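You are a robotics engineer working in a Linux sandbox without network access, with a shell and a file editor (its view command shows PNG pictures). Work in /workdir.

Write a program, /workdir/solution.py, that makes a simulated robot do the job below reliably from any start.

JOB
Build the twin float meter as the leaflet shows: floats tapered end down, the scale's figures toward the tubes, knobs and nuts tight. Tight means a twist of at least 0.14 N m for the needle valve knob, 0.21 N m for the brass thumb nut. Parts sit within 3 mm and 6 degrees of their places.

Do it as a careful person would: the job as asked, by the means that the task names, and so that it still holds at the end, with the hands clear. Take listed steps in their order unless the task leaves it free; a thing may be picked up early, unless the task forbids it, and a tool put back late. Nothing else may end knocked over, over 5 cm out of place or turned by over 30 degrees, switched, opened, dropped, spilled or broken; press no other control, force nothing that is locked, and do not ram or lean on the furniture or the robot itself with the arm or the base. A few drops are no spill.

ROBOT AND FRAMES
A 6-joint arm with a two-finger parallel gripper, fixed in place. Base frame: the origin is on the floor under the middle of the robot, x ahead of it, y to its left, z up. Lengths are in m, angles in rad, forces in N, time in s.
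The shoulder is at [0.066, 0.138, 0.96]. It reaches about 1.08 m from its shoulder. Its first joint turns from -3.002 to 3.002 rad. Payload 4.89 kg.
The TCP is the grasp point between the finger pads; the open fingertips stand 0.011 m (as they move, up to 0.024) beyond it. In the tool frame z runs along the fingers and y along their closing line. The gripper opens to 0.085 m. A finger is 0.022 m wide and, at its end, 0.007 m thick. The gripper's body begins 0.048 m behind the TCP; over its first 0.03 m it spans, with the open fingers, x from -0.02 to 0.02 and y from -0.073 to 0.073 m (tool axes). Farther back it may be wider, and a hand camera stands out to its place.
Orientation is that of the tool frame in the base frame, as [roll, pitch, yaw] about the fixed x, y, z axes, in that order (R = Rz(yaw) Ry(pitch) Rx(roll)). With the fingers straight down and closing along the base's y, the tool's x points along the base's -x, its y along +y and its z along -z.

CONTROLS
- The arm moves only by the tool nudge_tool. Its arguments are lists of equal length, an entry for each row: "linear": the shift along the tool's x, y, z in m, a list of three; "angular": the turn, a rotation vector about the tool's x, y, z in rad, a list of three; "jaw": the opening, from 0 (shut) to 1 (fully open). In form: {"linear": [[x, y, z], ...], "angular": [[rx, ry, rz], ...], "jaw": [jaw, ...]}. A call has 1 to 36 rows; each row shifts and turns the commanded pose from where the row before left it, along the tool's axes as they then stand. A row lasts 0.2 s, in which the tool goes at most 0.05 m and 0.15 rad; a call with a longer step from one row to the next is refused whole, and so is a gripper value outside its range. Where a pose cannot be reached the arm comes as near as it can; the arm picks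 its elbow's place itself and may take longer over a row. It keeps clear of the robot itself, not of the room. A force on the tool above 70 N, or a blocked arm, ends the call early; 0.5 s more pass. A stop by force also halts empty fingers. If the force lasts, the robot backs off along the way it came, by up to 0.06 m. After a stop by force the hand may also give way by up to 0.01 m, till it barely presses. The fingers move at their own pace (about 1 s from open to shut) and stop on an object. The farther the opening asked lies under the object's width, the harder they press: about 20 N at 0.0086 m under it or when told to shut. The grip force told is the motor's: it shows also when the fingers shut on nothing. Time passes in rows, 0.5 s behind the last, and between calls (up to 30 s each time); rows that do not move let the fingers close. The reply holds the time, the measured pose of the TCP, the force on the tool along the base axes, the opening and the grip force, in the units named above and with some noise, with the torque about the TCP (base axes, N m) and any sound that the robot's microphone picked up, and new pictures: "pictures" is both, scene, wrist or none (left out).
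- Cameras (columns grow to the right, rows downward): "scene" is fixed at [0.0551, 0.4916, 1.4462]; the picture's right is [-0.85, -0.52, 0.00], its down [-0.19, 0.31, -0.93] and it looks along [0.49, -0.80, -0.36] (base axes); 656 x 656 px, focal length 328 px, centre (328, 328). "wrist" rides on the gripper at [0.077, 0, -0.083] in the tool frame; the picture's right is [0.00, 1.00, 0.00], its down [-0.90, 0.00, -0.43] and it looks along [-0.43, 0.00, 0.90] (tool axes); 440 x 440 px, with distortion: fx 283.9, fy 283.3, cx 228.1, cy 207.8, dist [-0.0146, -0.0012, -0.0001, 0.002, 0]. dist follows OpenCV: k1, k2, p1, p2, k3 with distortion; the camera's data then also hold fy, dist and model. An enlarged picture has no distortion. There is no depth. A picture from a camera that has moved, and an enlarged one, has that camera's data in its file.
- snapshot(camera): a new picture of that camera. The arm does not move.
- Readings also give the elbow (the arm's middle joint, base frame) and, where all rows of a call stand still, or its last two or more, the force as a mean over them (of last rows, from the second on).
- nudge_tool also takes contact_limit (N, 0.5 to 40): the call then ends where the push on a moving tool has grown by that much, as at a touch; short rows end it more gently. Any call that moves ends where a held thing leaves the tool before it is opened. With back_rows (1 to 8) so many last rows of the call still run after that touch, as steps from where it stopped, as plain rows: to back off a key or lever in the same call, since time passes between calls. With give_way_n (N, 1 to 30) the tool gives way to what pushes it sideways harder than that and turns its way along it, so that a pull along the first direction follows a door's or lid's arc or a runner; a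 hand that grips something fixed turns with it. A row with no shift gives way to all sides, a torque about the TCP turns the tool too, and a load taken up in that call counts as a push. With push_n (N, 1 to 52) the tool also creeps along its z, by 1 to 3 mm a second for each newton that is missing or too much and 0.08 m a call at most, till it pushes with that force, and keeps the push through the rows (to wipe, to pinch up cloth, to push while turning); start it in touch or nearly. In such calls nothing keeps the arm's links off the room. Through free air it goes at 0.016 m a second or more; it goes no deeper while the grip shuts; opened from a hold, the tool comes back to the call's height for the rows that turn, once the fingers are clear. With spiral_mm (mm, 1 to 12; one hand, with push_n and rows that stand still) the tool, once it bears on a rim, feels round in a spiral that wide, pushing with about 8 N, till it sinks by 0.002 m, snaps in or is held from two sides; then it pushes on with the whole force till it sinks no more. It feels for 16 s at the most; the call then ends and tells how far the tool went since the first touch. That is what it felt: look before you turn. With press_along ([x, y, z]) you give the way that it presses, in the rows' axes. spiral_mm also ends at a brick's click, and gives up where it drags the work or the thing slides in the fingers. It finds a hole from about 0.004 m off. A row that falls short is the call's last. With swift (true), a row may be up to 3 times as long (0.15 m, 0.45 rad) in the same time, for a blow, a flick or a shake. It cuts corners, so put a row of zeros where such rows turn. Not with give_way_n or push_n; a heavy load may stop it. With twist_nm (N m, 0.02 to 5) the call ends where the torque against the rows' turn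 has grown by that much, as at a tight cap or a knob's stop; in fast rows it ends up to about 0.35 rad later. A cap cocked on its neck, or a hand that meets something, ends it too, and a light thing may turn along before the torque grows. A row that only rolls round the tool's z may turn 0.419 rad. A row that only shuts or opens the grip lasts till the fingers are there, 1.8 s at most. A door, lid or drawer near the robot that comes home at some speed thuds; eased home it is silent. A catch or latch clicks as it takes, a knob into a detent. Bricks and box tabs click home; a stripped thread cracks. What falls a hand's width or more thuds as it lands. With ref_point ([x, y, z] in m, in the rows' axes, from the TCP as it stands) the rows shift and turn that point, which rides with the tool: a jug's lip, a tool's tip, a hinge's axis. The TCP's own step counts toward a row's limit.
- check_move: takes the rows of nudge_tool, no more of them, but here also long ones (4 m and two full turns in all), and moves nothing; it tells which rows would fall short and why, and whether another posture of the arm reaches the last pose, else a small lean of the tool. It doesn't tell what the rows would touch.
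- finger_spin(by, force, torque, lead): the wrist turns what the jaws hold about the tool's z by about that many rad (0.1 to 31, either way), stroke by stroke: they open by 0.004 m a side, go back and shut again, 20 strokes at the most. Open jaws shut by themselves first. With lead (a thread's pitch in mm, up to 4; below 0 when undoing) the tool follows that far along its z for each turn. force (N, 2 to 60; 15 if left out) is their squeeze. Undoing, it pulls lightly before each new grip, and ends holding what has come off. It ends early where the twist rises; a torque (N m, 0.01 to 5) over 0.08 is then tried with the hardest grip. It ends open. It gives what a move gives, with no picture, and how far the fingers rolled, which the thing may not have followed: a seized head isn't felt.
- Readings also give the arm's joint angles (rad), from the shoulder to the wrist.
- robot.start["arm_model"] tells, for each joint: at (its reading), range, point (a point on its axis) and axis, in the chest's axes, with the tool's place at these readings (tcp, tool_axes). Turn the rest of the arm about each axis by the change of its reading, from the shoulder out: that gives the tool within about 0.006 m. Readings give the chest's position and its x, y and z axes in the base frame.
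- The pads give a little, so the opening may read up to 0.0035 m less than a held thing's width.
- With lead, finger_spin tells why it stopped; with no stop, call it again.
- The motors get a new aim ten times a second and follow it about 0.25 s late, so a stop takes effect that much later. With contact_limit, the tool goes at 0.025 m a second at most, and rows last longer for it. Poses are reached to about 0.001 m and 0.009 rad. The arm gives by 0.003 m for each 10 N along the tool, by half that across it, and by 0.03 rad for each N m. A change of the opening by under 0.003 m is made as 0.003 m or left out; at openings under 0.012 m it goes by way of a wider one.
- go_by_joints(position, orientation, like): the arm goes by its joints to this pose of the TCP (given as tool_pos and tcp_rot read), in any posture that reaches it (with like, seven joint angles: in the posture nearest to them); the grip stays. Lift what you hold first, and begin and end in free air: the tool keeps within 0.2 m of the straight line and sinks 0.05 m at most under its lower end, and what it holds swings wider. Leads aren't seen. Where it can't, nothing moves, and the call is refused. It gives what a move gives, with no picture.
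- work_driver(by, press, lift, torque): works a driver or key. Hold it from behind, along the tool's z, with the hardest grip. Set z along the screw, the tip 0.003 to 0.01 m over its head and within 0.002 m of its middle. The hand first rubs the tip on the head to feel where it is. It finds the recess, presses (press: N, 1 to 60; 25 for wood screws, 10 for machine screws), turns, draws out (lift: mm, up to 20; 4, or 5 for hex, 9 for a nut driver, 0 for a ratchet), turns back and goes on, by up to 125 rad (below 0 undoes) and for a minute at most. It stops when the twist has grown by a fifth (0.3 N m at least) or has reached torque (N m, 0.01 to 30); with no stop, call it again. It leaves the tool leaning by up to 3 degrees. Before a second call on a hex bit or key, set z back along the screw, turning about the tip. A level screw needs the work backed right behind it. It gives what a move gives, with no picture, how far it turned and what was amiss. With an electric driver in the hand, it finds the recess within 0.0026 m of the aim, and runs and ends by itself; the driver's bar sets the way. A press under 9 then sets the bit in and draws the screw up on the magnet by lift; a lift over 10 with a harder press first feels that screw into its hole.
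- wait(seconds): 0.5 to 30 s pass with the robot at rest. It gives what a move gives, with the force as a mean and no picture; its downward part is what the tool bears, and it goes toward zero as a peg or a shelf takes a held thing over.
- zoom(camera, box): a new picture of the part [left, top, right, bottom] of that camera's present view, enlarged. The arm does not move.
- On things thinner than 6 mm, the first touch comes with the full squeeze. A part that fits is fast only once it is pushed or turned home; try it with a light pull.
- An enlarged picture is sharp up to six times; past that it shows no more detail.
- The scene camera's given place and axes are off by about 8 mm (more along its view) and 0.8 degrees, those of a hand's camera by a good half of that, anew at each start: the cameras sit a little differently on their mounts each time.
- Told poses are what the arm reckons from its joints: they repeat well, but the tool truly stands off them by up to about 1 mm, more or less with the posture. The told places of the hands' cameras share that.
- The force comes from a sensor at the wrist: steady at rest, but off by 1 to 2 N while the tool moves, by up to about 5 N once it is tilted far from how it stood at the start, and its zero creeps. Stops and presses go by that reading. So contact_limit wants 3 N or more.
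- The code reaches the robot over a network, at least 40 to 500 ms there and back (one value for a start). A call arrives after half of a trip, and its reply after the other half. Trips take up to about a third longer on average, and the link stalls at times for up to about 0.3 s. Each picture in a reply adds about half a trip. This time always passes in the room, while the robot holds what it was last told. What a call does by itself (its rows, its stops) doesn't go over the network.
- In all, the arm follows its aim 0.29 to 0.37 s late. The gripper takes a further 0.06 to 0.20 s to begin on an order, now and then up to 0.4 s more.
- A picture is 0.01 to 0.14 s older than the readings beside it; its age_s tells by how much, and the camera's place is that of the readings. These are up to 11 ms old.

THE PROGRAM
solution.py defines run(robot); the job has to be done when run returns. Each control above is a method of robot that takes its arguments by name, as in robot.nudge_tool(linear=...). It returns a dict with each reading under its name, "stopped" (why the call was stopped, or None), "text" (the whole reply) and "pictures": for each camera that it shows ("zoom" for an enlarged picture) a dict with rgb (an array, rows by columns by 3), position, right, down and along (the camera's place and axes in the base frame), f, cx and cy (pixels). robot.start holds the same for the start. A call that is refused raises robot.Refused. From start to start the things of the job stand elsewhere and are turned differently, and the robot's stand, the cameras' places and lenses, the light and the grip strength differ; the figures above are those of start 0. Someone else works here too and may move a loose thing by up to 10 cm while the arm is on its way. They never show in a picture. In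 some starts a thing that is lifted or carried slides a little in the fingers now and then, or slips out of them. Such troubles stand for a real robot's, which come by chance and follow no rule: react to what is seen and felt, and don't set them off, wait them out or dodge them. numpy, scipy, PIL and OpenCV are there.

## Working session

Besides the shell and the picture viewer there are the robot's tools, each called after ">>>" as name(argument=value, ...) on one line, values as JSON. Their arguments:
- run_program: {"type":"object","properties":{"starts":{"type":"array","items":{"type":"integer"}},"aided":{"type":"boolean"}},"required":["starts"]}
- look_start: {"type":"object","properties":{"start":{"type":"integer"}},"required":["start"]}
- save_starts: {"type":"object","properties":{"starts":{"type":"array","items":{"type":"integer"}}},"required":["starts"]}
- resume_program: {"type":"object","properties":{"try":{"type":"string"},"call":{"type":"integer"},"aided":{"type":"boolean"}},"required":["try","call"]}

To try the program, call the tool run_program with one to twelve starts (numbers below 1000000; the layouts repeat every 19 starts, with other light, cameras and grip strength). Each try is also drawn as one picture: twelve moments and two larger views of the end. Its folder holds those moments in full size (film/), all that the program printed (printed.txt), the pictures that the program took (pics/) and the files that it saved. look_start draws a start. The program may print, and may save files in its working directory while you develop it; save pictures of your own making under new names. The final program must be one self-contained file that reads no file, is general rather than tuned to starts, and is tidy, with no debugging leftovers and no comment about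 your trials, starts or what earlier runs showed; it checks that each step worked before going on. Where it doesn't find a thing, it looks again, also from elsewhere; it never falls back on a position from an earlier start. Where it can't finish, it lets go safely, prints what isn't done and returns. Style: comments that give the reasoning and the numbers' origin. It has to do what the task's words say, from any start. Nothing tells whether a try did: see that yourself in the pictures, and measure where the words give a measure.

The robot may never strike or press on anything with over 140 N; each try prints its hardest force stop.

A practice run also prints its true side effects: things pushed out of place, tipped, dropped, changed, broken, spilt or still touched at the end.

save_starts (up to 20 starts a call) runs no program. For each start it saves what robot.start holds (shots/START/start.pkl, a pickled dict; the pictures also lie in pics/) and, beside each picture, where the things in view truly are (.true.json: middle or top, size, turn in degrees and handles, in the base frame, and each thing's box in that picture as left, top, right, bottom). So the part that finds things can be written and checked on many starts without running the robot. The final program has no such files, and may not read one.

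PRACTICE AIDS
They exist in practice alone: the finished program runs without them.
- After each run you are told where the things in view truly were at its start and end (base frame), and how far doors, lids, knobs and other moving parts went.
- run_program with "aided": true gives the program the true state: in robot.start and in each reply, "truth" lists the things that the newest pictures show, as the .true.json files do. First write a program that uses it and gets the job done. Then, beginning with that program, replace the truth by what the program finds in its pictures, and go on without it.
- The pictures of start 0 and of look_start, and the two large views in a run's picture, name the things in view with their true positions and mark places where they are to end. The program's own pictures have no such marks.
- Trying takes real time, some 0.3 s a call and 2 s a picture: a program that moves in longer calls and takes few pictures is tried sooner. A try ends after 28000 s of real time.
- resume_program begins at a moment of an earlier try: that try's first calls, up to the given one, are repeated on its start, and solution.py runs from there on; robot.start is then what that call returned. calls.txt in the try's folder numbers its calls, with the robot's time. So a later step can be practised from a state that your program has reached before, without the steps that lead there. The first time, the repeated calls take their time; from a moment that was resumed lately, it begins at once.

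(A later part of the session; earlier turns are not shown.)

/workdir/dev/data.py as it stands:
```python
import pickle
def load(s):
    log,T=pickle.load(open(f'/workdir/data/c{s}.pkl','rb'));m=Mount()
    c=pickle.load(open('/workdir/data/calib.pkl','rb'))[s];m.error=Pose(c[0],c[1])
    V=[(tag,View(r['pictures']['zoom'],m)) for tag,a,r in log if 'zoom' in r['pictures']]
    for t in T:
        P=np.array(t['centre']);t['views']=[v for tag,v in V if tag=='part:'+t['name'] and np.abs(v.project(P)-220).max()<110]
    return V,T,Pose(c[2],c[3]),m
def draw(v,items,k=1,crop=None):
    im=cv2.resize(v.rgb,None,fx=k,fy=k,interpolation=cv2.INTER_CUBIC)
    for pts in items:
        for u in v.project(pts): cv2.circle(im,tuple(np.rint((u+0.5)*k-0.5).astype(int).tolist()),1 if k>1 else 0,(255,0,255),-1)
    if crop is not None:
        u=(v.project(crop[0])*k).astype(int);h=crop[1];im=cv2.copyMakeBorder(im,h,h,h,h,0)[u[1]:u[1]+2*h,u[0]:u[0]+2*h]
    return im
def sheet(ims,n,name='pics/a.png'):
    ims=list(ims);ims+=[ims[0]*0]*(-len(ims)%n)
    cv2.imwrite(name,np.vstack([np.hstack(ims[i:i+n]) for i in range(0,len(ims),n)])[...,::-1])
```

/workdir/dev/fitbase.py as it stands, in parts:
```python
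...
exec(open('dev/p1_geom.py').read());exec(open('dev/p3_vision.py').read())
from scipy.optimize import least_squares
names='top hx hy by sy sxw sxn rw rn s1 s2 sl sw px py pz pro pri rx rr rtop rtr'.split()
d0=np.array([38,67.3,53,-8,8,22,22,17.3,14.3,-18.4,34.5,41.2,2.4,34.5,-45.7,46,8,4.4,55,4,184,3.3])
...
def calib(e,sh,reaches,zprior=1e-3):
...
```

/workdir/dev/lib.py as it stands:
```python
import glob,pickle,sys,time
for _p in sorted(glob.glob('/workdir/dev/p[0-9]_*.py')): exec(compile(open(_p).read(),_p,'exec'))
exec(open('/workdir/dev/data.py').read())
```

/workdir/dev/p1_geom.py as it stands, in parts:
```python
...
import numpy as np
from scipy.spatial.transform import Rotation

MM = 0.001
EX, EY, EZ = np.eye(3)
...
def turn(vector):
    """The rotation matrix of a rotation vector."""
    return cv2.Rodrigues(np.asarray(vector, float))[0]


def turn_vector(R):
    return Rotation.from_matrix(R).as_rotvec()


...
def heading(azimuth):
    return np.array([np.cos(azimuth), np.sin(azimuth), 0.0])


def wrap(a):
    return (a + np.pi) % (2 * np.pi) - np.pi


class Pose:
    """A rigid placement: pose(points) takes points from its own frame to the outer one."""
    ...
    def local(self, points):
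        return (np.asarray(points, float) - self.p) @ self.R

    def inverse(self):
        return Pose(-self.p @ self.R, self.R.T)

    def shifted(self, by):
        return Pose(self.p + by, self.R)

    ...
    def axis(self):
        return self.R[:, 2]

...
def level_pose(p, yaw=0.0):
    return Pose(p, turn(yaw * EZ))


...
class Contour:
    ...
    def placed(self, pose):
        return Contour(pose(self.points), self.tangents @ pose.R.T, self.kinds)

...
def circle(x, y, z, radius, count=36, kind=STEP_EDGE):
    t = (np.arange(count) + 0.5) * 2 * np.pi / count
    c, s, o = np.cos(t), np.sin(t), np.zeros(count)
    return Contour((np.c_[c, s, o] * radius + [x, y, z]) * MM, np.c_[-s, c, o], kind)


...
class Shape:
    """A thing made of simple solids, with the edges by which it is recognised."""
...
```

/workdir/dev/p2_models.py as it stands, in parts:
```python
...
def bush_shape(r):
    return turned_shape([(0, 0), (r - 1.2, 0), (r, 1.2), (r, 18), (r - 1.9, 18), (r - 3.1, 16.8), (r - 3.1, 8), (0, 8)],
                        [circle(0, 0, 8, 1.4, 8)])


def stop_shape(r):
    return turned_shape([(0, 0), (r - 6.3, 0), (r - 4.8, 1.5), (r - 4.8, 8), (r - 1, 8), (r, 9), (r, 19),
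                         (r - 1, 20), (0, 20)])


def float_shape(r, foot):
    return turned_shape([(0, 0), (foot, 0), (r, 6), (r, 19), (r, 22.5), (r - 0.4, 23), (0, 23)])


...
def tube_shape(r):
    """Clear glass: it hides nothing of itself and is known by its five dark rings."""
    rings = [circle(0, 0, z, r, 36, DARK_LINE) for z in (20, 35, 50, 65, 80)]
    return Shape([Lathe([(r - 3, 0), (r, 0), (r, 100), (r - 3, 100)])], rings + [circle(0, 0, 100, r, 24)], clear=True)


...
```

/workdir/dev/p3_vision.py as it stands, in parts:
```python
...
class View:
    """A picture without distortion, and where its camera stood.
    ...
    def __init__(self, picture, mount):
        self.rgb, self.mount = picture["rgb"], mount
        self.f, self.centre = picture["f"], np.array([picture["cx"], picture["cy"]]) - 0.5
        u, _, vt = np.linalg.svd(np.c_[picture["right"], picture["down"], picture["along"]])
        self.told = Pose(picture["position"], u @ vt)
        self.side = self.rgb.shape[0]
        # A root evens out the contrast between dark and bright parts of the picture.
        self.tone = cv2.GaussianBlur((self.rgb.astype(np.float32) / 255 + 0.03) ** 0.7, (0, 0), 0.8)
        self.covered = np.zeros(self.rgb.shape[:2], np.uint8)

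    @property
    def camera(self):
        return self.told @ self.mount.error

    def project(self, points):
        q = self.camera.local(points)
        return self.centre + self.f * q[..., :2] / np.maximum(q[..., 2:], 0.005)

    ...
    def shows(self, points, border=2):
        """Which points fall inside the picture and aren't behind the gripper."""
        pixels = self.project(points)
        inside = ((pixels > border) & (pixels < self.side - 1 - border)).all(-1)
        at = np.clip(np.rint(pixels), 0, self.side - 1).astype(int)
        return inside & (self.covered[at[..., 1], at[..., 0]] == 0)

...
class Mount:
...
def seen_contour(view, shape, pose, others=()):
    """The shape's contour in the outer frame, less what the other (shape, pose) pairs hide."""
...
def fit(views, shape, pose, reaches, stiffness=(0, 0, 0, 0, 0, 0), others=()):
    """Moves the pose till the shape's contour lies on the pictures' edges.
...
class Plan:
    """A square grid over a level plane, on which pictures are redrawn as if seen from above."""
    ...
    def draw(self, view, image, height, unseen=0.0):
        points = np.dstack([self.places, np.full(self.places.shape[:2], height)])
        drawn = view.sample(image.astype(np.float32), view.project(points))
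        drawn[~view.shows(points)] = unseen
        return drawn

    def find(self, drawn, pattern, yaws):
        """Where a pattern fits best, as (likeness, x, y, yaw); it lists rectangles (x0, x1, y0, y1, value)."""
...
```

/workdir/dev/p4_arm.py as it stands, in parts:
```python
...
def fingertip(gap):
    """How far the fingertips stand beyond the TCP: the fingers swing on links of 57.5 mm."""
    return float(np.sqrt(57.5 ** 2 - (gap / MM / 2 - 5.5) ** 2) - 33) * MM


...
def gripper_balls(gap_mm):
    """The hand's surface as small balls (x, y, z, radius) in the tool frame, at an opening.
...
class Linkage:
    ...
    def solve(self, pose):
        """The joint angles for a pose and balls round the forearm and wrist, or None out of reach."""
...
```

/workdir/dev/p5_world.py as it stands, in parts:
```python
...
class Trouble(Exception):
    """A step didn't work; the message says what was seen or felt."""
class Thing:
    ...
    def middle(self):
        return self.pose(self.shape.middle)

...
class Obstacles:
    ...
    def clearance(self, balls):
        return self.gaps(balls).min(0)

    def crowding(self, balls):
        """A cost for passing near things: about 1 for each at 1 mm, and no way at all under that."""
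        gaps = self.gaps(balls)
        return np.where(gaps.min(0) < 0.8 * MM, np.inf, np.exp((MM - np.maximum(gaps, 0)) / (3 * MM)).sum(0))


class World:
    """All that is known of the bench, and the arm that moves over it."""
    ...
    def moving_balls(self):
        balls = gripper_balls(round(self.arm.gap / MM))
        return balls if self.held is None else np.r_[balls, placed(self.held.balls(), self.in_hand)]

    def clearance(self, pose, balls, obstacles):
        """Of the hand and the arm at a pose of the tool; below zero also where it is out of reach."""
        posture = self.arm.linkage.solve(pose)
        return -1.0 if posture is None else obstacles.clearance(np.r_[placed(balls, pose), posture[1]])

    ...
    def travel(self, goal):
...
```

```bash
cd /workdir && python3 - <<'E'
p='/workdir/dev/p3_vision.py';s=open(p).read()
s=s.replace('''        self.covered = np.zeros(self.rgb.shape[:2], np.uint8)
''','''        self.hand_depth = np.full(self.rgb.shape[:2], np.inf, np.float32)

    def note_hand(self, balls):
        """Marks how far off the hand is wherever it is in the picture."""
        depth, pixels = self.camera.local(balls[:, :3])[:, 2], self.project(balls[:, :3])
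        radii = (1.7 * MM + 2.5 * balls[:, 3]) * self.f / np.maximum(depth, 0.01)
        inside = (depth > 0.03) & (np.abs(pixels - self.side / 2).max(1) < self.side / 2 + radii)
        for k in sorted(np.flatnonzero(inside), key=lambda k: -depth[k]):
            cv2.circle(self.hand_depth, np.rint(pixels[k]).astype(int).tolist(), int(radii[k]) + 1, float(depth[k]), -1)
''')
s=s.replace('''        return inside & (self.covered[at[..., 1], at[..., 0]] == 0)''','''        depth = self.camera.local(points)[..., 2]
        return inside & (depth > 0.01) & (depth < self.hand_depth[at[..., 1], at[..., 0]])''')
open(p,'w').write(s)
p='/workdir/dev/p1_geom.py';s=open(p).read()
s=s.replace('from scipy.spatial.transform','from scipy.optimize import least_squares\nfrom scipy.spatial.transform')
open(p,'w').write(s)
E
cat > dev/p6_eyes.py <<'E'


# ------------------------------------------------------------------- looking

class Eyes:
    """Takes the wrist camera to where it sees a thing, and fits the thing to what it shows."""

    def __init__(self, world):
        self.world, self.arm, self.mount = world, world.arm, Mount()
        self.lens = View(world.robot.start["pictures"]["wrist"], self.mount)
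        self.seat = self.arm.pose.inverse() @ self.lens.told

    def camera_at(self, pose):
        return pose @ self.seat @ self.mount.error

    def zoom(self, target, span):
        """An enlarged picture, about a span (m) wide at the target, from where the arm stands."""
        q = self.camera_at(self.arm.pose).local(target)
        side = self.lens.side
        # Beyond six times an enlargement shows no more.
        half = int(np.clip(self.lens.f * span / 2 / q[2], side / 12, side / 2 - 1))
        column, row = np.clip(self.lens.centre + self.lens.f * q[:2] / q[2], half, side - half).astype(int).tolist()
        reply = self.world.robot.zoom(camera="wrist", box=[column - half, row - half, column + half, row + half])
        view = View(reply["pictures"]["zoom"], self.mount)
        view.note_hand(placed(gripper_balls(round(self.arm.gap / MM)), self.arm.pose))
        return view

    def gaze(self, target, azimuth, slant, distance):
        """The tool's pose at which the camera looks at the target from an azimuth, a slant off the vertical."""
        back = np.sin(slant) * heading(azimuth) + np.cos(slant) * EZ
        right = -heading(azimuth + np.pi / 2)
        return Pose(target + distance * back, np.c_[right, np.cross(-back, right), -back]) @ self.seat.inverse()

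    def look(self, target, span, azimuth, slant, distance):
        """Looks from the given side, or from the nearest one that the arm can get to."""
        balls, obstacles = self.world.moving_balls(), self.world.obstacles()
        changes = sorted(itertools.product(np.arange(-2.4, 2.5, 0.3), (0, -0.2, 0.2), (0, 0.04, 0.08, -0.06, 0.14, -0.12)),
                         key=lambda c: abs(c[0]) + 2 * abs(c[1]) + 6 * abs(c[2]))
        for aside, flatter, farther in changes:
            pose = self.gaze(target, azimuth + aside, slant + flatter, distance + farther)
            if self.world.clearance(pose, balls, obstacles) > 20 * MM:
                self.world.travel(pose)
                return self.zoom(target, span)
        raise Trouble("no place to look from")


def find_bench(picture):
    """The middle of the blue bench top in the scene camera's picture, and the azimuth of its front."""
    view, plan = View(picture, Mount()), Plan((0, 0), 1.3, 5 * MM)
    red, green, blue = np.moveaxis(plan.draw(view, view.rgb, BENCH_HEIGHT) + 1, -1, 0)
    count, labels, stats, _ = cv2.connectedComponentsWithStats(
        ((blue > 1.3 * red) & (green > 1.15 * red) & (blue > 40)).astype(np.uint8))
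    if count < 2:
        raise Trouble("the bench isn't in the scene picture")
    top = plan.places[labels == 1 + stats[1:, cv2.CC_STAT_AREA].argmax()]
    middle, (wide, deep), degrees = cv2.minAreaRect(top.astype(np.float32))
    front = np.radians(degrees + 90 * (wide > deep))
    return np.r_[middle, BENCH_HEIGHT], front + np.pi * (heading(front)[:2] @ middle > 0)


# From above, the base is a light block with two dark slots on a dark plate.
BASE_PATTERN = [(-80, 80, -68, 58, -1), (-66, 66, -60, 44, 1)] + [
    (-40, 40, y - 2.5, y + 2.5, -3) for y in (FRONT_SLOT, BACK_SLOT)]


def spot_base(view, near, half, yaws):
    """The bare base as one picture shows it, and the share of its contour that was seen."""
    plan = Plan(near, half, half / 100)
    least = view.rgb.min(2)
    light = np.clip(least / np.percentile(least, 90), 0, 1)
    _, x, y, yaw = plan.find(plan.draw(view, light, BENCH_HEIGHT + BLOCK_TOP * MM, 0.3), BASE_PATTERN, yaws)
    pose, _ = fit([view], BASE, level_pose((x, y, BENCH_HEIGHT), yaw), (5, 4, 4, 3, 3, 2), (0, 0, 0.2, 100, 100, 0))
    return fit([view], BASE, pose, (2, 2, 1.5, 1.5, 1, 1, 1))


def calibrate(mount, sightings):
    """Finds how the camera sits on its mount: the error that makes all (view, base) pairs agree."""
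    seen = []
    for view, pose in sightings:
        points = seen_contour(view, BASE, pose).points
        seen.append((view, pose.local(points), view.project(points)))
    first = sightings[0][1]

    def misses(x):
        mount.error = Pose(x[:3], turn(x[3:6]))
        base = level_pose((x[6], x[7], BENCH_HEIGHT), x[8])
        return np.concatenate([(view.project(base(points)) - pixels).ravel() for view, points, pixels in seen])

    best = least_squares(misses, np.r_[np.zeros(6), first.p[:2], first.yaw], x_scale=0.01).x
    return level_pose((best[6], best[7], BENCH_HEIGHT), best[8]), float(np.sqrt(np.mean(misses(best) ** 2)))
E
cat > dev/t8.py <<'E'
exec(open('dev/lib.py').read())
C=[]
for s in range(19):
    log,T=pickle.load(open(f'data/c{s}.pkl','rb'));m=Mount()
    b=[t for t in T if 'base' in t['name']][0];yaw0=np.radians(b['yaw']);S=[]
    for tag,a,r in log:
        if tag=='base':
            v=View(r['pictures']['zoom'],m);P,sup=spot_base(v,b['centre'],0.13,yaw0+np.arange(-.12,.121,.02));S.append((v,P))
    P,rms=calibrate(m,S);C.append((m.error.p,m.error.R,P.p,P.R))
    print(s,((P.p-b['centre'])[:2]*1e3).round(1),round(np.degrees(wrap(P.yaw-yaw0)),2),round(rms,2),(m.error.p*1e3).round(1),np.degrees(turn_vector(m.error.R)).round(2),np.round([fit([v],BASE,P,[1])[1] for v,_ in S],2))
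pickle.dump(C,open('data/calib.pkl','wb'))
E
python3 dev/t8.py
```

```text
0 [ 0.5 -0.9] 0.29 0.27 [-3.3  0.4 -1.3] [-0.15  0.42  0.22] [0.7  0.67 0.73 0.69]
1 [-0.6  1.1] -0.6 0.51 [ 0.3 -4.2  5.4] [ 0.23 -0.59  0.27] [0.47 0.56 0.52 0.58]
2 [ 0.5 -0.3] 0.31 0.38 [-0.6  0.7  8.7] [ 0.12  0.25 -0.37] [0.72 0.69 0.51 0.64]
3 [-0.4 -0.1] -0.3 0.25 [0.1 7.7 3.7] [-0.42 -0.23  0.93] [0.68 0.8  0.74 0.79]
4 [-1.1  0.2] -0.09 0.27 [ 1.7 -0.8  4. ] [-0.04  0.51 -0.12] [0.61 0.72 0.83 0.69]
5 [-1.1  0.5] 0.17 0.33 [0.7 0.4 9.2] [0.06 0.48 0.25] [0.66 0.63 0.49 0.62]
6 [1.  0.3] -0.04 0.35 [  0.8   1.3 -10.8] [ 0.06 -0.14  0.  ] [0.67 0.62 0.52 0.57]
7 [-0.2  0.6] 0.18 0.22 [ 0.9  3.8 -1.7] [-0.22  0.62  0.16] [0.58 0.65 0.57 0.64]
8 [0. 0.] 0.44 0.28 [ 0.8 -2.8  3.1] [ 0.22  0.28 -0.16] [0.62 0.7  0.84 0.66]
9 [0.7 0.7] 0.12 0.51 [ 2.1  2.8 13.1] [0.03 0.16 0.54] [0.47 0.65 0.57 0.51]
10 [-1.1  1.5] -0.07 0.44 [0.2 2.7 9.4] [-0.11  0.23 -0.01] [0.72 0.67 0.45 0.64]
11 [-0.7  0.3] -0.04 0.21 [-3.1 -2.1  1.3] [-0.27 -0.12  0.03] [0.62 0.66 0.63 0.66]
12 [-0.2  0.2] 0.37 0.28 [ 3.8 -1.9  1.9] [-0.56  0.01 -0.72] [0.64 0.74 0.83 0.72]
13 [-0.7 -0.6] -0.13 0.45 [-2.6 -7.6 -5.8] [ 0.4  -0.16  0.62] [0.7  0.61 0.56 0.67]
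14 [ 0.4 -0.1] -0.27 0.44 [ 6.3 -2.1  6.5] [-0.    0.45 -0.17] [0.45 0.7  0.52 0.7 ]
15 [-0.3 -0.9] 0.22 0.55 [ 3.9 -0.9 -2.6] [ 0.51 -0.26 -0.37] [0.39 0.69 0.33 0.79]
16 [ 0.7 -0.7] -0.03 0.18 [ 0.4 -2.1  5.1] [ 0.16 -0.21 -0.02] [0.6  0.61 0.58 0.68]
17 [-1.  -0.4] -0.16 0.2 [0.5 2.4 0.8] [ 0.14 -0.52  0.22] [0.59 0.69 0.62 0.72]
18 [-0.   0.6] -0.08 0.17 [0.3 1.9 0.1] [-0.39 -0.62 -0.23] [0.67 0.77 0.81 0.75]
```

```bash
cd /workdir && cat > dev/p7_grips.py <<'E'


# --------------------------------------------------------------------- grips

class Kind:
    """A sort of part. The pads may bear on it across `width`, between the heights of `band` (mm)."""

    def __init__(self, name, shape, width, band, turned=True):
        self.name, self.shape, self.turned = name, shape, turned
        self.width, self.band = width * MM, np.array(band) * MM


KNOB = Kind("needle valve knob", KNOB_SHAPE, 26, (17.4, 28.7))
WIDE_BUSH = Kind("wide tube bush", bush_shape(16.5), 33, (1.2, 18))
NARROW_BUSH = Kind("narrow tube bush", bush_shape(13.5), 27, (1.2, 18))
WIDE_TUBE = Kind("wide sight tube", tube_shape(13), 26, (60, 100))
NARROW_TUBE = Kind("narrow sight tube", tube_shape(10), 20, (60, 100))
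WIDE_FLOAT = Kind("wide float", float_shape(8.75, 6), 17.5, (6, 22.5))
NARROW_FLOAT = Kind("narrow float", float_shape(6.25, 4), 12.5, (6, 22.5))
WIDE_STOP = Kind("wide float stop", stop_shape(14.5), 29, (9, 19))
NARROW_STOP = Kind("narrow float stop", stop_shape(11.5), 23, (9, 19))
SCALE = Kind("scale plate", SCALE_SHAPE, 4, (80, 104), turned=False)
GUARD = Kind("splash guard", GUARD_SHAPE, 4, (80, 104), turned=False)
HEAD = Kind("head block", HEAD_SHAPE, 34, (0, 16), turned=False)
NUT = Kind("brass thumb nut", NUT_SHAPE, 28, (5.8, 14))


class Part(Thing):
    def __init__(self, kind, pose=None):
        super().__init__(kind.name, kind.shape, pose)
        self.kind, self.mounted = kind, False


class Grip:
    """How the fingers sit on a part, but for their azimuth round its axis.

    They close square to the axis and lean about that closing line (above zero the camera is on
    top). The axis crosses the fingertips' edge at a height, some way aside of the edge's middle.
    """

    def __init__(self, kind, lean, height, aside):
        self.kind, self.lean, self.height, self.aside = kind, lean, height, aside
        R = np.diag([1, -1, -1]) @ turn(lean * EY)
        self.tool = Pose(height * EZ - R @ [aside, 0, fingertip(kind.width)], R)
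        along = np.arange(0.25 * MM, 36 * MM, 0.5 * MM)
        on_pad = np.abs(aside + along * np.sin(lean)) < 10 * MM
        self.bearing = 0.5 * MM * (on_pad & (height + along > kind.band[0]) & (height + along < kind.band[1])).sum()
        ample = min(np.ptp(kind.band) - MM, 20 * MM)
        self.cost = 2 * lean ** 2 + 3 * max(1 - self.bearing / ample, 0) ** 2 + 0.4 * (aside / (8 * MM)) ** 2

    def pose(self, part_pose, azimuth):
        return part_pose @ level_pose((0, 0, 0), azimuth) @ self.tool


@functools.lru_cache(None)
def grips_of(kind):
    """All grips that bear on 5 mm of the part or more, the best first."""
    heights = np.arange(max(kind.band[0] - 1.5 * MM, kind.band[1] - 24 * MM), kind.band[1] - 4 * MM, 1.5 * MM)
    grips = [Grip(kind, lean, height, aside * MM) for lean in np.radians(np.arange(-40, 61, 10))
             for height in heights for aside in (0, -4, 4, -7, 7)]
    return sorted((g for g in grips if g.bearing >= 5 * MM), key=lambda g: g.cost)


@functools.lru_cache(None)
def swept_balls(open_mm, shut_mm):
    """The open hand, and its pads where they end up: they reach farther as they close."""
    shut = gripper_balls(shut_mm)
    return np.r_[gripper_balls(open_mm), shut[shut[:, 3] == 0][::3]]


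class Stance:
    """The tool at a part, with the opening that the fingers have while they are off it."""

    def __init__(self, cost=np.inf, pose=None, gap=None, azimuth=None):
        self.cost, self.pose, self.gap, self.azimuth = cost, pose, gap, azimuth


ROUND = np.radians(np.arange(0, 360, 10))
STANDOFF = 40 * MM


def best_stance(world, grip, part_pose, obstacles, azimuths, limit=np.inf):
    """The cheapest way to have a grip on a part at a pose, if there is one under a limit of cost."""
    best, linkage = Stance(limit), world.arm.linkage
    poses = [grip.pose(part_pose, azimuth) for azimuth in azimuths]
    turns, places = np.array([p.R for p in poses]), np.array([p.p for p in poses])
    width = round(grip.kind.width / MM)
    for room, price in ((11, 0.0), (6, 0.5)):
        gap = min(max(width + room, 13), 85)
        balls = swept_balls(gap, width)
        # A few of the balls give a bound that rules out most azimuths quickly.
        few = balls[::11]
        spread = np.dstack([few[:, :3] @ turns.transpose(0, 2, 1) + places[:, None], np.tile(few[:, 3], (len(poses), 1))])
        fixed = price + np.arccos(np.clip(-turns[:, 2, 2], -1, 1)) ** 2
        bounds = fixed + obstacles.crowding(spread)
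        for k in np.argsort(bounds):
            if bounds[k] >= best.cost:
                break
            posture = linkage.solve(poses[k])
            if posture is None or linkage.solve(poses[k].shifted(STANDOFF * EZ)) is None:
                continue
            # With the last joint near its middle, the camera is on the robot's side.
            strain = 0.06 * posture[0][5] ** 2
            if bounds[k] + strain < best.cost:
                cost = fixed[k] + strain + obstacles.crowding(np.r_[placed(balls, poses[k]), posture[1]])
                if cost < best.cost:
                    best = Stance(cost, poses[k], gap * MM, azimuths[k])
    return best if best.pose is not None else Stance()


def plan_move(world, part, start, goal, limit=np.inf):
    """The cheapest grip that takes a part from one pose to another: (cost, grip, stance, stance) or None."""
    obstacles, best = world.obstacles(part), None
    for grip in grips_of(part.kind):
        if grip.cost >= limit:
            break
        for azimuths in [ROUND] if part.kind.turned else [[0.0], [np.pi]]:
            take = best_stance(world, grip, start, obstacles, azimuths, limit - grip.cost)
            if take.pose is None:
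                continue
            ends = azimuths if part.kind.turned or part.kind is SCALE else [0.0, np.pi]
            leave = best_stance(world, grip, goal, obstacles, ends, limit - grip.cost - take.cost)
            if leave.pose is not None:
                limit = grip.cost + take.cost + leave.cost
                best = (limit, grip, take, leave)
    return best
E
cat > dev/x_common.py <<'E'
import pickle, time
KINDS={k.name:k for k in (KNOB,WIDE_BUSH,NARROW_BUSH,WIDE_TUBE,NARROW_TUBE,WIDE_FLOAT,NARROW_FLOAT,WIDE_STOP,NARROW_STOP,SCALE,GUARD,HEAD,NUT)}
SEATS=[(KNOB,-34,-45,40.5),(KNOB,34,-45,40.5),(WIDE_BUSH,-22,8,32),(NARROW_BUSH,22,8,32),(WIDE_TUBE,-22,8,40),(NARROW_TUBE,22,8,40),(WIDE_FLOAT,-22,8,132),(NARROW_FLOAT,22,8,132),
 (WIDE_STOP,-22,8,132),(NARROW_STOP,22,8,132),(SCALE,0,34,32),(GUARD,0,-18,32),(HEAD,0,8,152),(NUT,-54,8,168),(NUT,54,8,168)]
LEAFLET=Shape([Box((-330,260),(110+k*20,350),(0,30*k+30)) for k in range(9)]+[Box((-900,900),(330,400),(0,1500))],[])
def things_from_truth(T,base):
    out=[]
    for t in T:
        pose=level_pose([*t['centre'][:2],t['foot_top_z'][0]],np.radians(t['yaw']))
        if t['name'] in KINDS: out.append(Part(KINDS[t['name']],pose));out[-1].tilt=t['tilt']
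        elif 'tray' in t['name']: out.append(Thing(t['name'],TUBE_TRAY if 'tube' in t['name'] else FRAME_TRAY,pose))
    return out+[Thing('leaflet',LEAFLET,base)]
E
cat > dev/t9.py <<'E'
exec(open('dev/lib.py').read());exec(open('dev/x_common.py').read())
class R: pass
for s in map(int,sys.argv[1:]):
    V,T,B,m=load(s);r=R();r.start=pickle.load(open(f'shots/{s}/start.pkl','rb'));w=World(r)
    w.things=things_from_truth(T,B)+[Thing('base',BASE,B)]
    for kind,x,y,z in SEATS:
        p=[t for t in w.things if getattr(t,'kind',0) is kind and not t.mounted][0];goal=B@Pose(np.array([x,y,z])*MM);t=time.time()
        b=plan_move(w,p,p.pose,goal)
        if b is None: print(s,kind.name,'NONE',p.tilt,round(time.time()-t,1))
        else:
            c,g,a,l=b;o=w.obstacles(p);cl=lambda st:o.clearance(placed(swept_balls(round(st.gap/MM),round(kind.width/MM)),st.pose))/MM
            print(f"{s} {kind.name:18s} c{c:.2f} lean{np.degrees(g.lean):4.0f} h{g.height/MM:5.1f} dx{g.aside/MM:3.0f} bear{g.bearing/MM:5.1f} | take {a.cost:.2f} cl{cl(a):.1f} gap{a.gap/MM:.0f} | leave {l.cost:.2f} cl{cl(l):.1f} gap{l.gap/MM:.0f} az{np.degrees(l.azimuth):.0f} t{time.time()-t:.1f}")
        p.pose=goal if 'float'!=kind.name[-5:] else goal.shifted(-0.09*EZ);p.mounted=True
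E
python3 dev/t9.py 0 13
```

```text
0 needle valve knob  c0.08 lean   0 h 18.9 dx  0 bear 10.0 | take 0.02 cl18.3 gap37 | leave 0.05 cl11.6 gap37 az250 t0.4
0 needle valve knob  c0.10 lean   0 h 18.9 dx  0 bear 10.0 | take 0.03 cl11.9 gap37 | leave 0.07 cl11.6 gap37 az290 t0.5
0 wide tube bush     c3.15 lean  10 h 13.2 dx  0 bear  5.0 | take 0.43 cl6.9 gap44 | leave 1.26 cl3.3 gap44 az230 t23.2
0 narrow tube bush   c3.30 lean  10 h 11.7 dx -4 bear  6.5 | take 0.21 cl10.5 gap38 | leave 1.89 cl2.0 gap38 az310 t24.5
0 wide sight tube    c0.19 lean  10 h 79.0 dx  0 bear 21.0 | take 0.03 cl81.1 gap37 | leave 0.10 cl13.1 gap37 az210 t1.6
0 narrow sight tube  c0.17 lean   0 h 80.5 dx  0 bear 19.5 | take 0.00 cl25.0 gap31 | leave 0.17 cl8.8 gap31 az190 t1.5
0 wide float         c0.82 lean   0 h 12.0 dx  0 bear 10.5 | take 0.03 cl12.0 gap29 | leave 0.48 cl4.0 gap29 az200 t6.7
0 narrow float       c1.46 lean   0 h 12.0 dx  7 bear 10.5 | take 0.33 cl6.1 gap23 | leave 0.52 cl4.0 gap23 az340 t6.0
0 wide float stop    c0.81 lean   0 h 12.0 dx  0 bear  7.0 | take 0.25 cl7.0 gap40 | leave 0.42 cl4.4 gap40 az200 t6.5
0 narrow float stop  c1.25 lean   0 h 12.0 dx  7 bear  7.0 | take 0.33 cl7.3 gap34 | leave 0.46 cl4.3 gap34 az180 t5.3
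0 scale plate NONE 0 7.5
0 splash guard NONE 0 9.1
0 head block         c0.86 lean   0 h  6.0 dx  0 bear 10.0 | take 0.29 cl6.0 gap45 | leave 0.23 cl9.0 gap45 az180 t0.5
0 brass thumb nut    c0.73 lean   0 h  7.3 dx -4 bear  6.5 | take 0.43 cl7.3 gap39 | leave 0.17 cl7.3 gap39 az270 t3.8
0 brass thumb nut    c1.10 lean   0 h  7.3 dx -7 bear  6.5 | take 0.59 cl4.4 gap39 | leave 0.17 cl7.3 gap39 az260 t2.3
13 needle valve knob  c0.07 lean   0 h 18.9 dx  0 bear 10.0 | take 0.01 cl18.9 gap37 | leave 0.06 cl11.6 gap37 az250 t0.2
13 needle valve knob  c0.22 lean   0 h 18.9 dx  0 bear 10.0 | take 0.15 cl6.9 gap37 | leave 0.06 cl11.6 gap37 az290 t0.7
13 wide tube bush     c2.99 lean -10 h 11.7 dx  4 bear  6.5 | take 0.09 cl10.5 gap44 | leave 1.71 cl1.9 gap44 az310 t26.6
13 narrow tube bush   c3.24 lean -10 h 11.7 dx  4 bear  6.5 | take 0.12 cl10.5 gap38 | leave 1.92 cl2.0 gap38 az230 t15.4
13 wide sight tube    c0.20 lean  10 h 79.0 dx  0 bear 21.0 | take 0.03 cl81.1 gap37 | leave 0.11 cl13.1 gap37 az210 t2.0
13 narrow sight tube  c0.19 lean   0 h 80.5 dx  0 bear 19.5 | take 0.00 cl25.0 gap31 | leave 0.18 cl8.8 gap31 az190 t1.6
13 wide float         c1.11 lean   0 h 13.5 dx  0 bear  9.0 | take 0.24 cl5.5 gap29 | leave 0.34 cl5.5 gap29 az200 t6.2
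13 narrow float       c1.11 lean   0 h 13.5 dx  0 bear  9.0 | take 0.24 cl5.5 gap23 | leave 0.34 cl5.5 gap23 az200 t6.7
13 wide float stop    c1.34 lean   0 h 13.5 dx  0 bear  5.5 | take 0.59 cl5.5 gap40 | leave 0.30 cl5.9 gap40 az200 t10.4
13 narrow float stop  c0.89 lean   0 h 12.0 dx  4 bear  7.0 | take 0.18 cl8.5 gap34 | leave 0.46 cl4.3 gap34 az190 t3.1
13 scale plate NONE 0 6.1
13 splash guard NONE 0 7.9
13 head block         c0.98 lean   0 h  6.0 dx  0 bear 10.0 | take 0.40 cl6.0 gap45 | leave 0.25 cl9.0 gap45 az180 t1.0
13 brass thumb nut    c1.49 lean   0 h  8.8 dx -4 bear  5.0 | take 0.98 cl1.9 gap39 | leave 0.13 cl8.8 gap39 az270 t2.5
13 brass thumb nut    c1.21 lean   0 h  7.3 dx -7 bear  6.5 | take 0.70 cl5.6 gap39 | leave 0.17 cl7.3 gap39 az260 t5.7
```

```bash
cd /workdir && python3 - <<'E'
p='/workdir/dev/p7_grips.py';s=open(p).read()
a=s.index('class Kind:');b=s.index('KNOB = ')
s=s[:a]+'''ROUND = np.radians(np.arange(0, 360, 10))
ACROSS, ENDWISE = np.radians([0, 180]), np.radians([90, 270])


class Kind:
    """A sort of part. The pads may bear on it across `width`, between the heights of `band` (mm),
    with the tool's x at one of the azimuths round the part's axis."""

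    def __init__(self, name, shape, width, band, azimuths=ROUND):
        self.name, self.shape, self.azimuths, self.turned = name, shape, azimuths, azimuths is ROUND
        self.width, self.band = width * MM, np.array(band) * MM


'''+s[b:]
s=s.replace('''SCALE = Kind("scale plate", SCALE_SHAPE, 4, (80, 104), turned=False)
GUARD = Kind("splash guard", GUARD_SHAPE, 4, (80, 104), turned=False)
HEAD = Kind("head block", HEAD_SHAPE, 34, (0, 16), turned=False)''','''# The plates are held by their edges: at their slots a finger on a face would meet the stops.
SCALE = Kind("scale plate", SCALE_SHAPE, 80, (60, 104), ENDWISE)
GUARD = Kind("splash guard", GUARD_SHAPE, 80, (60, 104), ENDWISE)
HEAD = Kind("head block", HEAD_SHAPE, 34, (0, 16), ACROSS)''')
s=s.replace('''        ample = min(np.ptp(kind.band) - MM, 20 * MM)
''','''        ample = min(0.75 * np.ptp(kind.band), max(0.2 * kind.band[1], 10 * MM))
''')
a=s.index('    def pose(self, part_pose');b=s.index('@functools.lru_cache(None)\ndef grips_of')
s=s[:a]+'''        self.turns = np.array([turn(azimuth * EZ) for azimuth in kind.azimuths])

    def spread(self, balls, part_pose):
        """Where balls that ride with the tool are, for each azimuth."""
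        centres = self.tool(balls[:, :3]) @ (part_pose.R @ self.turns).transpose(0, 2, 1) + part_pose.p
        return np.dstack([centres, np.tile(balls[:, 3], (len(self.turns), 1))])

    def slants(self, part_pose):
        """How far the tool leans off the vertical, for each azimuth."""
        return np.arccos(np.clip(-(self.turns @ self.tool.axis) @ part_pose.R[2], -1, 1))


'''+s[b:]
s=s.replace('''

        self.turns =''','''
        self.turns =''')
a=s.index('class Stance:')
s=s[:a]+'''class Stance:
    """The tool at a part, with the opening that the fingers have while they are off it."""

    def __init__(self, cost=np.inf, pose=None, gap=None):
        self.cost, self.pose, self.gap = cost, pose, gap


STANDOFF = 40 * MM


def best_stance(world, grip, part_pose, obstacles, allowed, limit=np.inf):
    """The cheapest way to have a grip on a part at a pose, if one costs less than the limit."""
    best, linkage = Stance(limit), world.arm.linkage
    width = round(grip.kind.width / MM)
    for room, price in ((11, 0.0), (6, 0.5)):
        gap = min(width + room, 85)
        balls = swept_balls(gap, width)
        fixed = np.where(allowed, price + grip.slants(part_pose) ** 2, np.inf)
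        if fixed.min() >= best.cost:
            break
        # A few of the balls give a bound that rules out most azimuths quickly.
        bounds = fixed + obstacles.crowding(grip.spread(balls[::11], part_pose))
        for k in np.argsort(bounds):
            if bounds[k] >= best.cost:
                break
            pose = part_pose @ Pose(R=grip.turns[k]) @ grip.tool
            posture = linkage.solve(pose)
            if posture is None or linkage.solve(pose.shifted(STANDOFF * EZ)) is None:
                continue
            # With the last joint near its middle, the camera is on the robot's side.
            strain = 0.06 * posture[0][5] ** 2
            if bounds[k] + strain < best.cost:
                cost = fixed[k] + strain + obstacles.crowding(np.r_[placed(balls, pose), posture[1]])
                if cost < best.cost:
                    best = Stance(cost, pose, gap * MM)
    return best if best.pose is not None else Stance()


def plan_move(world, part, start, goal):
    """The cheapest grip that takes a part from one pose to another: (cost, grip, stance, stance) or None."""
    kind, obstacles, grips = part.kind, world.obstacles(part), grips_of(part.kind)
    tips = np.array([(x, s * (kind.width / 2 + y), fingertip(kind.width), 0)
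                     for x in (-11 * MM, 0, 11 * MM) for y in (0, 10 * MM) for s in (-1, 1)])
    # The fingertips alone tell what each grip costs at the least, so few have to be tried in full.
    taking, leaving = ((np.array([g.slants(pose) for g in grips]) ** 2
                        + obstacles.crowding(np.array([g.spread(tips, pose) for g in grips]))).min(1)
                       for pose in (start, goal))
    bounds = taking + leaving + [g.cost for g in grips]
    # Only the scale has to keep its face: then the hand's azimuth is the same at both ends.
    choices = np.eye(2, dtype=bool) if kind is SCALE else [True]
    best, limit = None, np.inf
    for k in np.argsort(bounds):
        grip = grips[k]
        if bounds[k] >= limit:
            break
        for allowed in choices:
            leave = best_stance(world, grip, goal, obstacles, allowed, limit - grip.cost - taking[k])
            if leave.pose is not None:
                take = best_stance(world, grip, start, obstacles, allowed, limit - grip.cost - leave.cost)
                if take.pose is not None:
                    best = (grip.cost + take.cost + leave.cost, grip, take, leave)
                    limit = 0.9 * best[0] - 0.05
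    return best
'''
open(p,'w').write(s)
p='/workdir/dev/t9.py';s=open(p).read()
s=s.replace("az{np.degrees(l.azimuth):.0f}","az{np.degrees((B.inverse()@l.pose).yaw):.0f}")
open(p,'w').write(s)
E
python3 dev/t9.py 0 13 4
```

```text
0 needle valve knob  c0.06 lean   0 h 20.4 dx  0 bear  8.5 | take 0.02 cl19.3 gap37 | leave 0.04 cl12.9 gap37 az-110 t0.9
0 needle valve knob  c0.08 lean   0 h 20.4 dx  0 bear  8.5 | take 0.02 cl13.4 gap37 | leave 0.06 cl12.9 gap37 az-70 t0.6
0 wide tube bush     c2.49 lean  10 h 13.2 dx  0 bear  5.0 | take 0.43 cl6.9 gap44 | leave 1.26 cl3.3 gap44 az-130 t4.3
0 narrow tube bush   c2.63 lean -10 h 11.7 dx  4 bear  6.5 | take 0.19 cl10.5 gap38 | leave 1.91 cl2.0 gap38 az-130 t4.3
0 wide sight tube    c0.19 lean   0 h 79.0 dx  0 bear 21.0 | take 0.00 cl83.0 gap37 | leave 0.19 cl8.3 gap37 az-170 t1.6
0 narrow sight tube  c0.18 lean   0 h 79.0 dx  0 bear 21.0 | take 0.00 cl25.0 gap31 | leave 0.18 cl8.4 gap31 az-170 t1.6
0 wide float         c0.38 lean   0 h 13.5 dx  0 bear  9.0 | take 0.02 cl13.5 gap29 | leave 0.33 cl5.5 gap29 az-160 t1.0
0 narrow float       c0.99 lean   0 h 13.5 dx  7 bear  9.0 | take 0.29 cl6.4 gap23 | leave 0.37 cl5.5 gap23 az-20 t1.1
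0 wide float stop    c0.68 lean   0 h 12.0 dx  0 bear  7.0 | take 0.25 cl7.0 gap40 | leave 0.42 cl4.4 gap40 az-160 t0.8
0 narrow float stop  c1.11 lean   0 h 12.0 dx  7 bear  7.0 | take 0.33 cl7.3 gap34 | leave 0.46 cl4.3 gap34 az180 t0.8
0 scale plate        c0.31 lean  10 h 80.0 dx  0 bear 24.0 | take 0.04 cl25.0 gap85 | leave 0.20 cl10.4 gap85 az-90 t0.2
0 splash guard       c0.31 lean -10 h 80.0 dx  0 bear 24.0 | take 0.04 cl25.0 gap85 | leave 0.20 cl10.4 gap85 az-90 t0.2
0 head block         c0.46 lean   0 h  7.5 dx  0 bear  8.5 | take 0.19 cl7.5 gap45 | leave 0.20 cl10.2 gap45 az180 t0.1
0 brass thumb nut    c0.70 lean   0 h  8.8 dx -4 bear  5.0 | take 0.37 cl8.8 gap39 | leave 0.13 cl8.8 gap39 az-90 t0.7
0 brass thumb nut    c1.03 lean   0 h  8.8 dx -7 bear  5.0 | take 0.50 cl4.5 gap39 | leave 0.13 cl8.8 gap39 az-100 t0.3
13 needle valve knob  c0.05 lean   0 h 20.4 dx  0 bear  8.5 | take 0.01 cl17.6 gap37 | leave 0.04 cl12.9 gap37 az-110 t0.4
13 needle valve knob  c0.14 lean   0 h 20.4 dx  0 bear  8.5 | take 0.09 cl8.4 gap37 | leave 0.05 cl12.9 gap37 az-70 t0.4
13 wide tube bush     c2.32 lean -10 h 11.7 dx  4 bear  6.5 | take 0.09 cl10.5 gap44 | leave 1.71 cl1.9 gap44 az-50 t2.3
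13 narrow tube bush   c2.57 lean -10 h 11.7 dx  4 bear  6.5 | take 0.12 cl10.5 gap38 | leave 1.92 cl2.0 gap38 az-130 t3.3
13 wide sight tube    c0.20 lean   0 h 79.0 dx  0 bear 21.0 | take 0.00 cl83.0 gap37 | leave 0.20 cl8.3 gap37 az-170 t1.1
13 narrow sight tube  c0.19 lean   0 h 79.0 dx  0 bear 21.0 | take 0.00 cl25.0 gap31 | leave 0.19 cl8.4 gap31 az-170 t1.0
13 wide float         c0.58 lean   0 h 15.0 dx  0 bear  7.5 | take 0.15 cl7.0 gap29 | leave 0.25 cl7.0 gap29 az-160 t0.6
13 narrow float       c0.58 lean   0 h 15.0 dx  0 bear  7.5 | take 0.15 cl7.0 gap23 | leave 0.25 cl7.0 gap23 az-160 t0.6
13 wide float stop    c1.14 lean   0 h 13.5 dx  4 bear  5.5 | take 0.54 cl5.5 gap40 | leave 0.29 cl5.8 gap40 az-150 t0.9
13 narrow float stop  c0.75 lean   0 h 12.0 dx  4 bear  7.0 | take 0.18 cl8.5 gap34 | leave 0.46 cl4.3 gap34 az-170 t0.5
13 scale plate        c0.30 lean  10 h 80.0 dx  0 bear 24.0 | take 0.04 cl25.0 gap85 | leave 0.20 cl10.4 gap85 az-90 t0.2
13 splash guard       c0.31 lean -10 h 80.0 dx  0 bear 24.0 | take 0.04 cl82.1 gap85 | leave 0.20 cl10.4 gap85 az-90 t0.2
13 head block         c0.58 lean   0 h  7.5 dx  0 bear  8.5 | take 0.30 cl7.5 gap45 | leave 0.21 cl10.2 gap45 az180 t0.1
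13 brass thumb nut    c1.31 lean   0 h  8.8 dx -4 bear  5.0 | take 0.98 cl1.9 gap39 | leave 0.13 cl8.8 gap39 az-90 t0.5
13 brass thumb nut    c1.09 lean   0 h  8.8 dx  0 bear  5.0 | take 0.86 cl1.9 gap39 | leave 0.13 cl8.8 gap39 az-100 t1.5
4 needle valve knob  c0.05 lean   0 h 20.4 dx  0 bear  8.5 | take 0.00 cl20.4 gap37 | leave 0.05 cl12.9 gap37 az-110 t0.6
4 needle valve knob  c0.20 lean   0 h 20.4 dx  0 bear  8.5 | take 0.15 cl8.4 gap37 | leave 0.04 cl12.9 gap37 az-70 t0.5
4 wide tube bush     c2.31 lean -10 h 11.7 dx  4 bear  6.5 | take 0.09 cl10.5 gap44 | leave 1.69 cl1.9 gap44 az-50 t3.2
4 narrow tube bush   c2.56 lean -10 h 11.7 dx  4 bear  6.5 | take 0.10 cl10.5 gap38 | leave 1.93 cl2.0 gap38 az-130 t2.5
4 wide sight tube    c0.19 lean   0 h 79.0 dx  0 bear 21.0 | take 0.00 cl79.0 gap37 | leave 0.19 cl8.3 gap37 az-10 t1.0
4 narrow sight tube  c0.20 lean   0 h 79.0 dx  0 bear 21.0 | take 0.00 cl25.0 gap31 | leave 0.20 cl8.4 gap31 az-10 t1.3
4 wide float         c0.38 lean   0 h 13.5 dx  0 bear  9.0 | take 0.02 cl13.5 gap29 | leave 0.33 cl5.5 gap29 az-20 t0.6
4 narrow float       c0.74 lean -10 h 15.0 dx  0 bear  7.5 | take 0.16 cl8.1 gap23 | leave 0.33 cl5.9 gap23 az-150 t1.3
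4 wide float stop    c0.76 lean   0 h 12.0 dx -4 bear  7.0 | take 0.23 cl8.3 gap40 | leave 0.42 cl4.3 gap40 az-30 t0.4
4 narrow float stop  c1.22 lean   0 h 12.0 dx -4 bear  7.0 | take 0.64 cl4.6 gap34 | leave 0.47 cl4.3 gap34 az-10 t1.1
4 scale plate        c0.30 lean  10 h 80.0 dx  0 bear 24.0 | take 0.03 cl25.0 gap85 | leave 0.20 cl10.4 gap85 az-90 t0.2
4 splash guard       c0.30 lean -10 h 80.0 dx  0 bear 24.0 | take 0.03 cl82.1 gap85 | leave 0.20 cl10.4 gap85 az-90 t0.1
4 head block         c1.70 lean   0 h  9.0 dx  0 bear  7.0 | take 1.25 cl0.9 gap45 | leave 0.19 cl11.5 gap45 az0 t0.4
4 brass thumb nut    c0.58 lean   0 h  8.8 dx  0 bear  5.0 | take 0.35 cl8.8 gap39 | leave 0.13 cl8.8 gap39 az-80 t0.5
4 brass thumb nut    c0.34 lean   0 h  8.8 dx  0 bear  5.0 | take 0.11 cl8.8 gap39 | leave 0.13 cl8.8 gap39 az-90 t0.2
```

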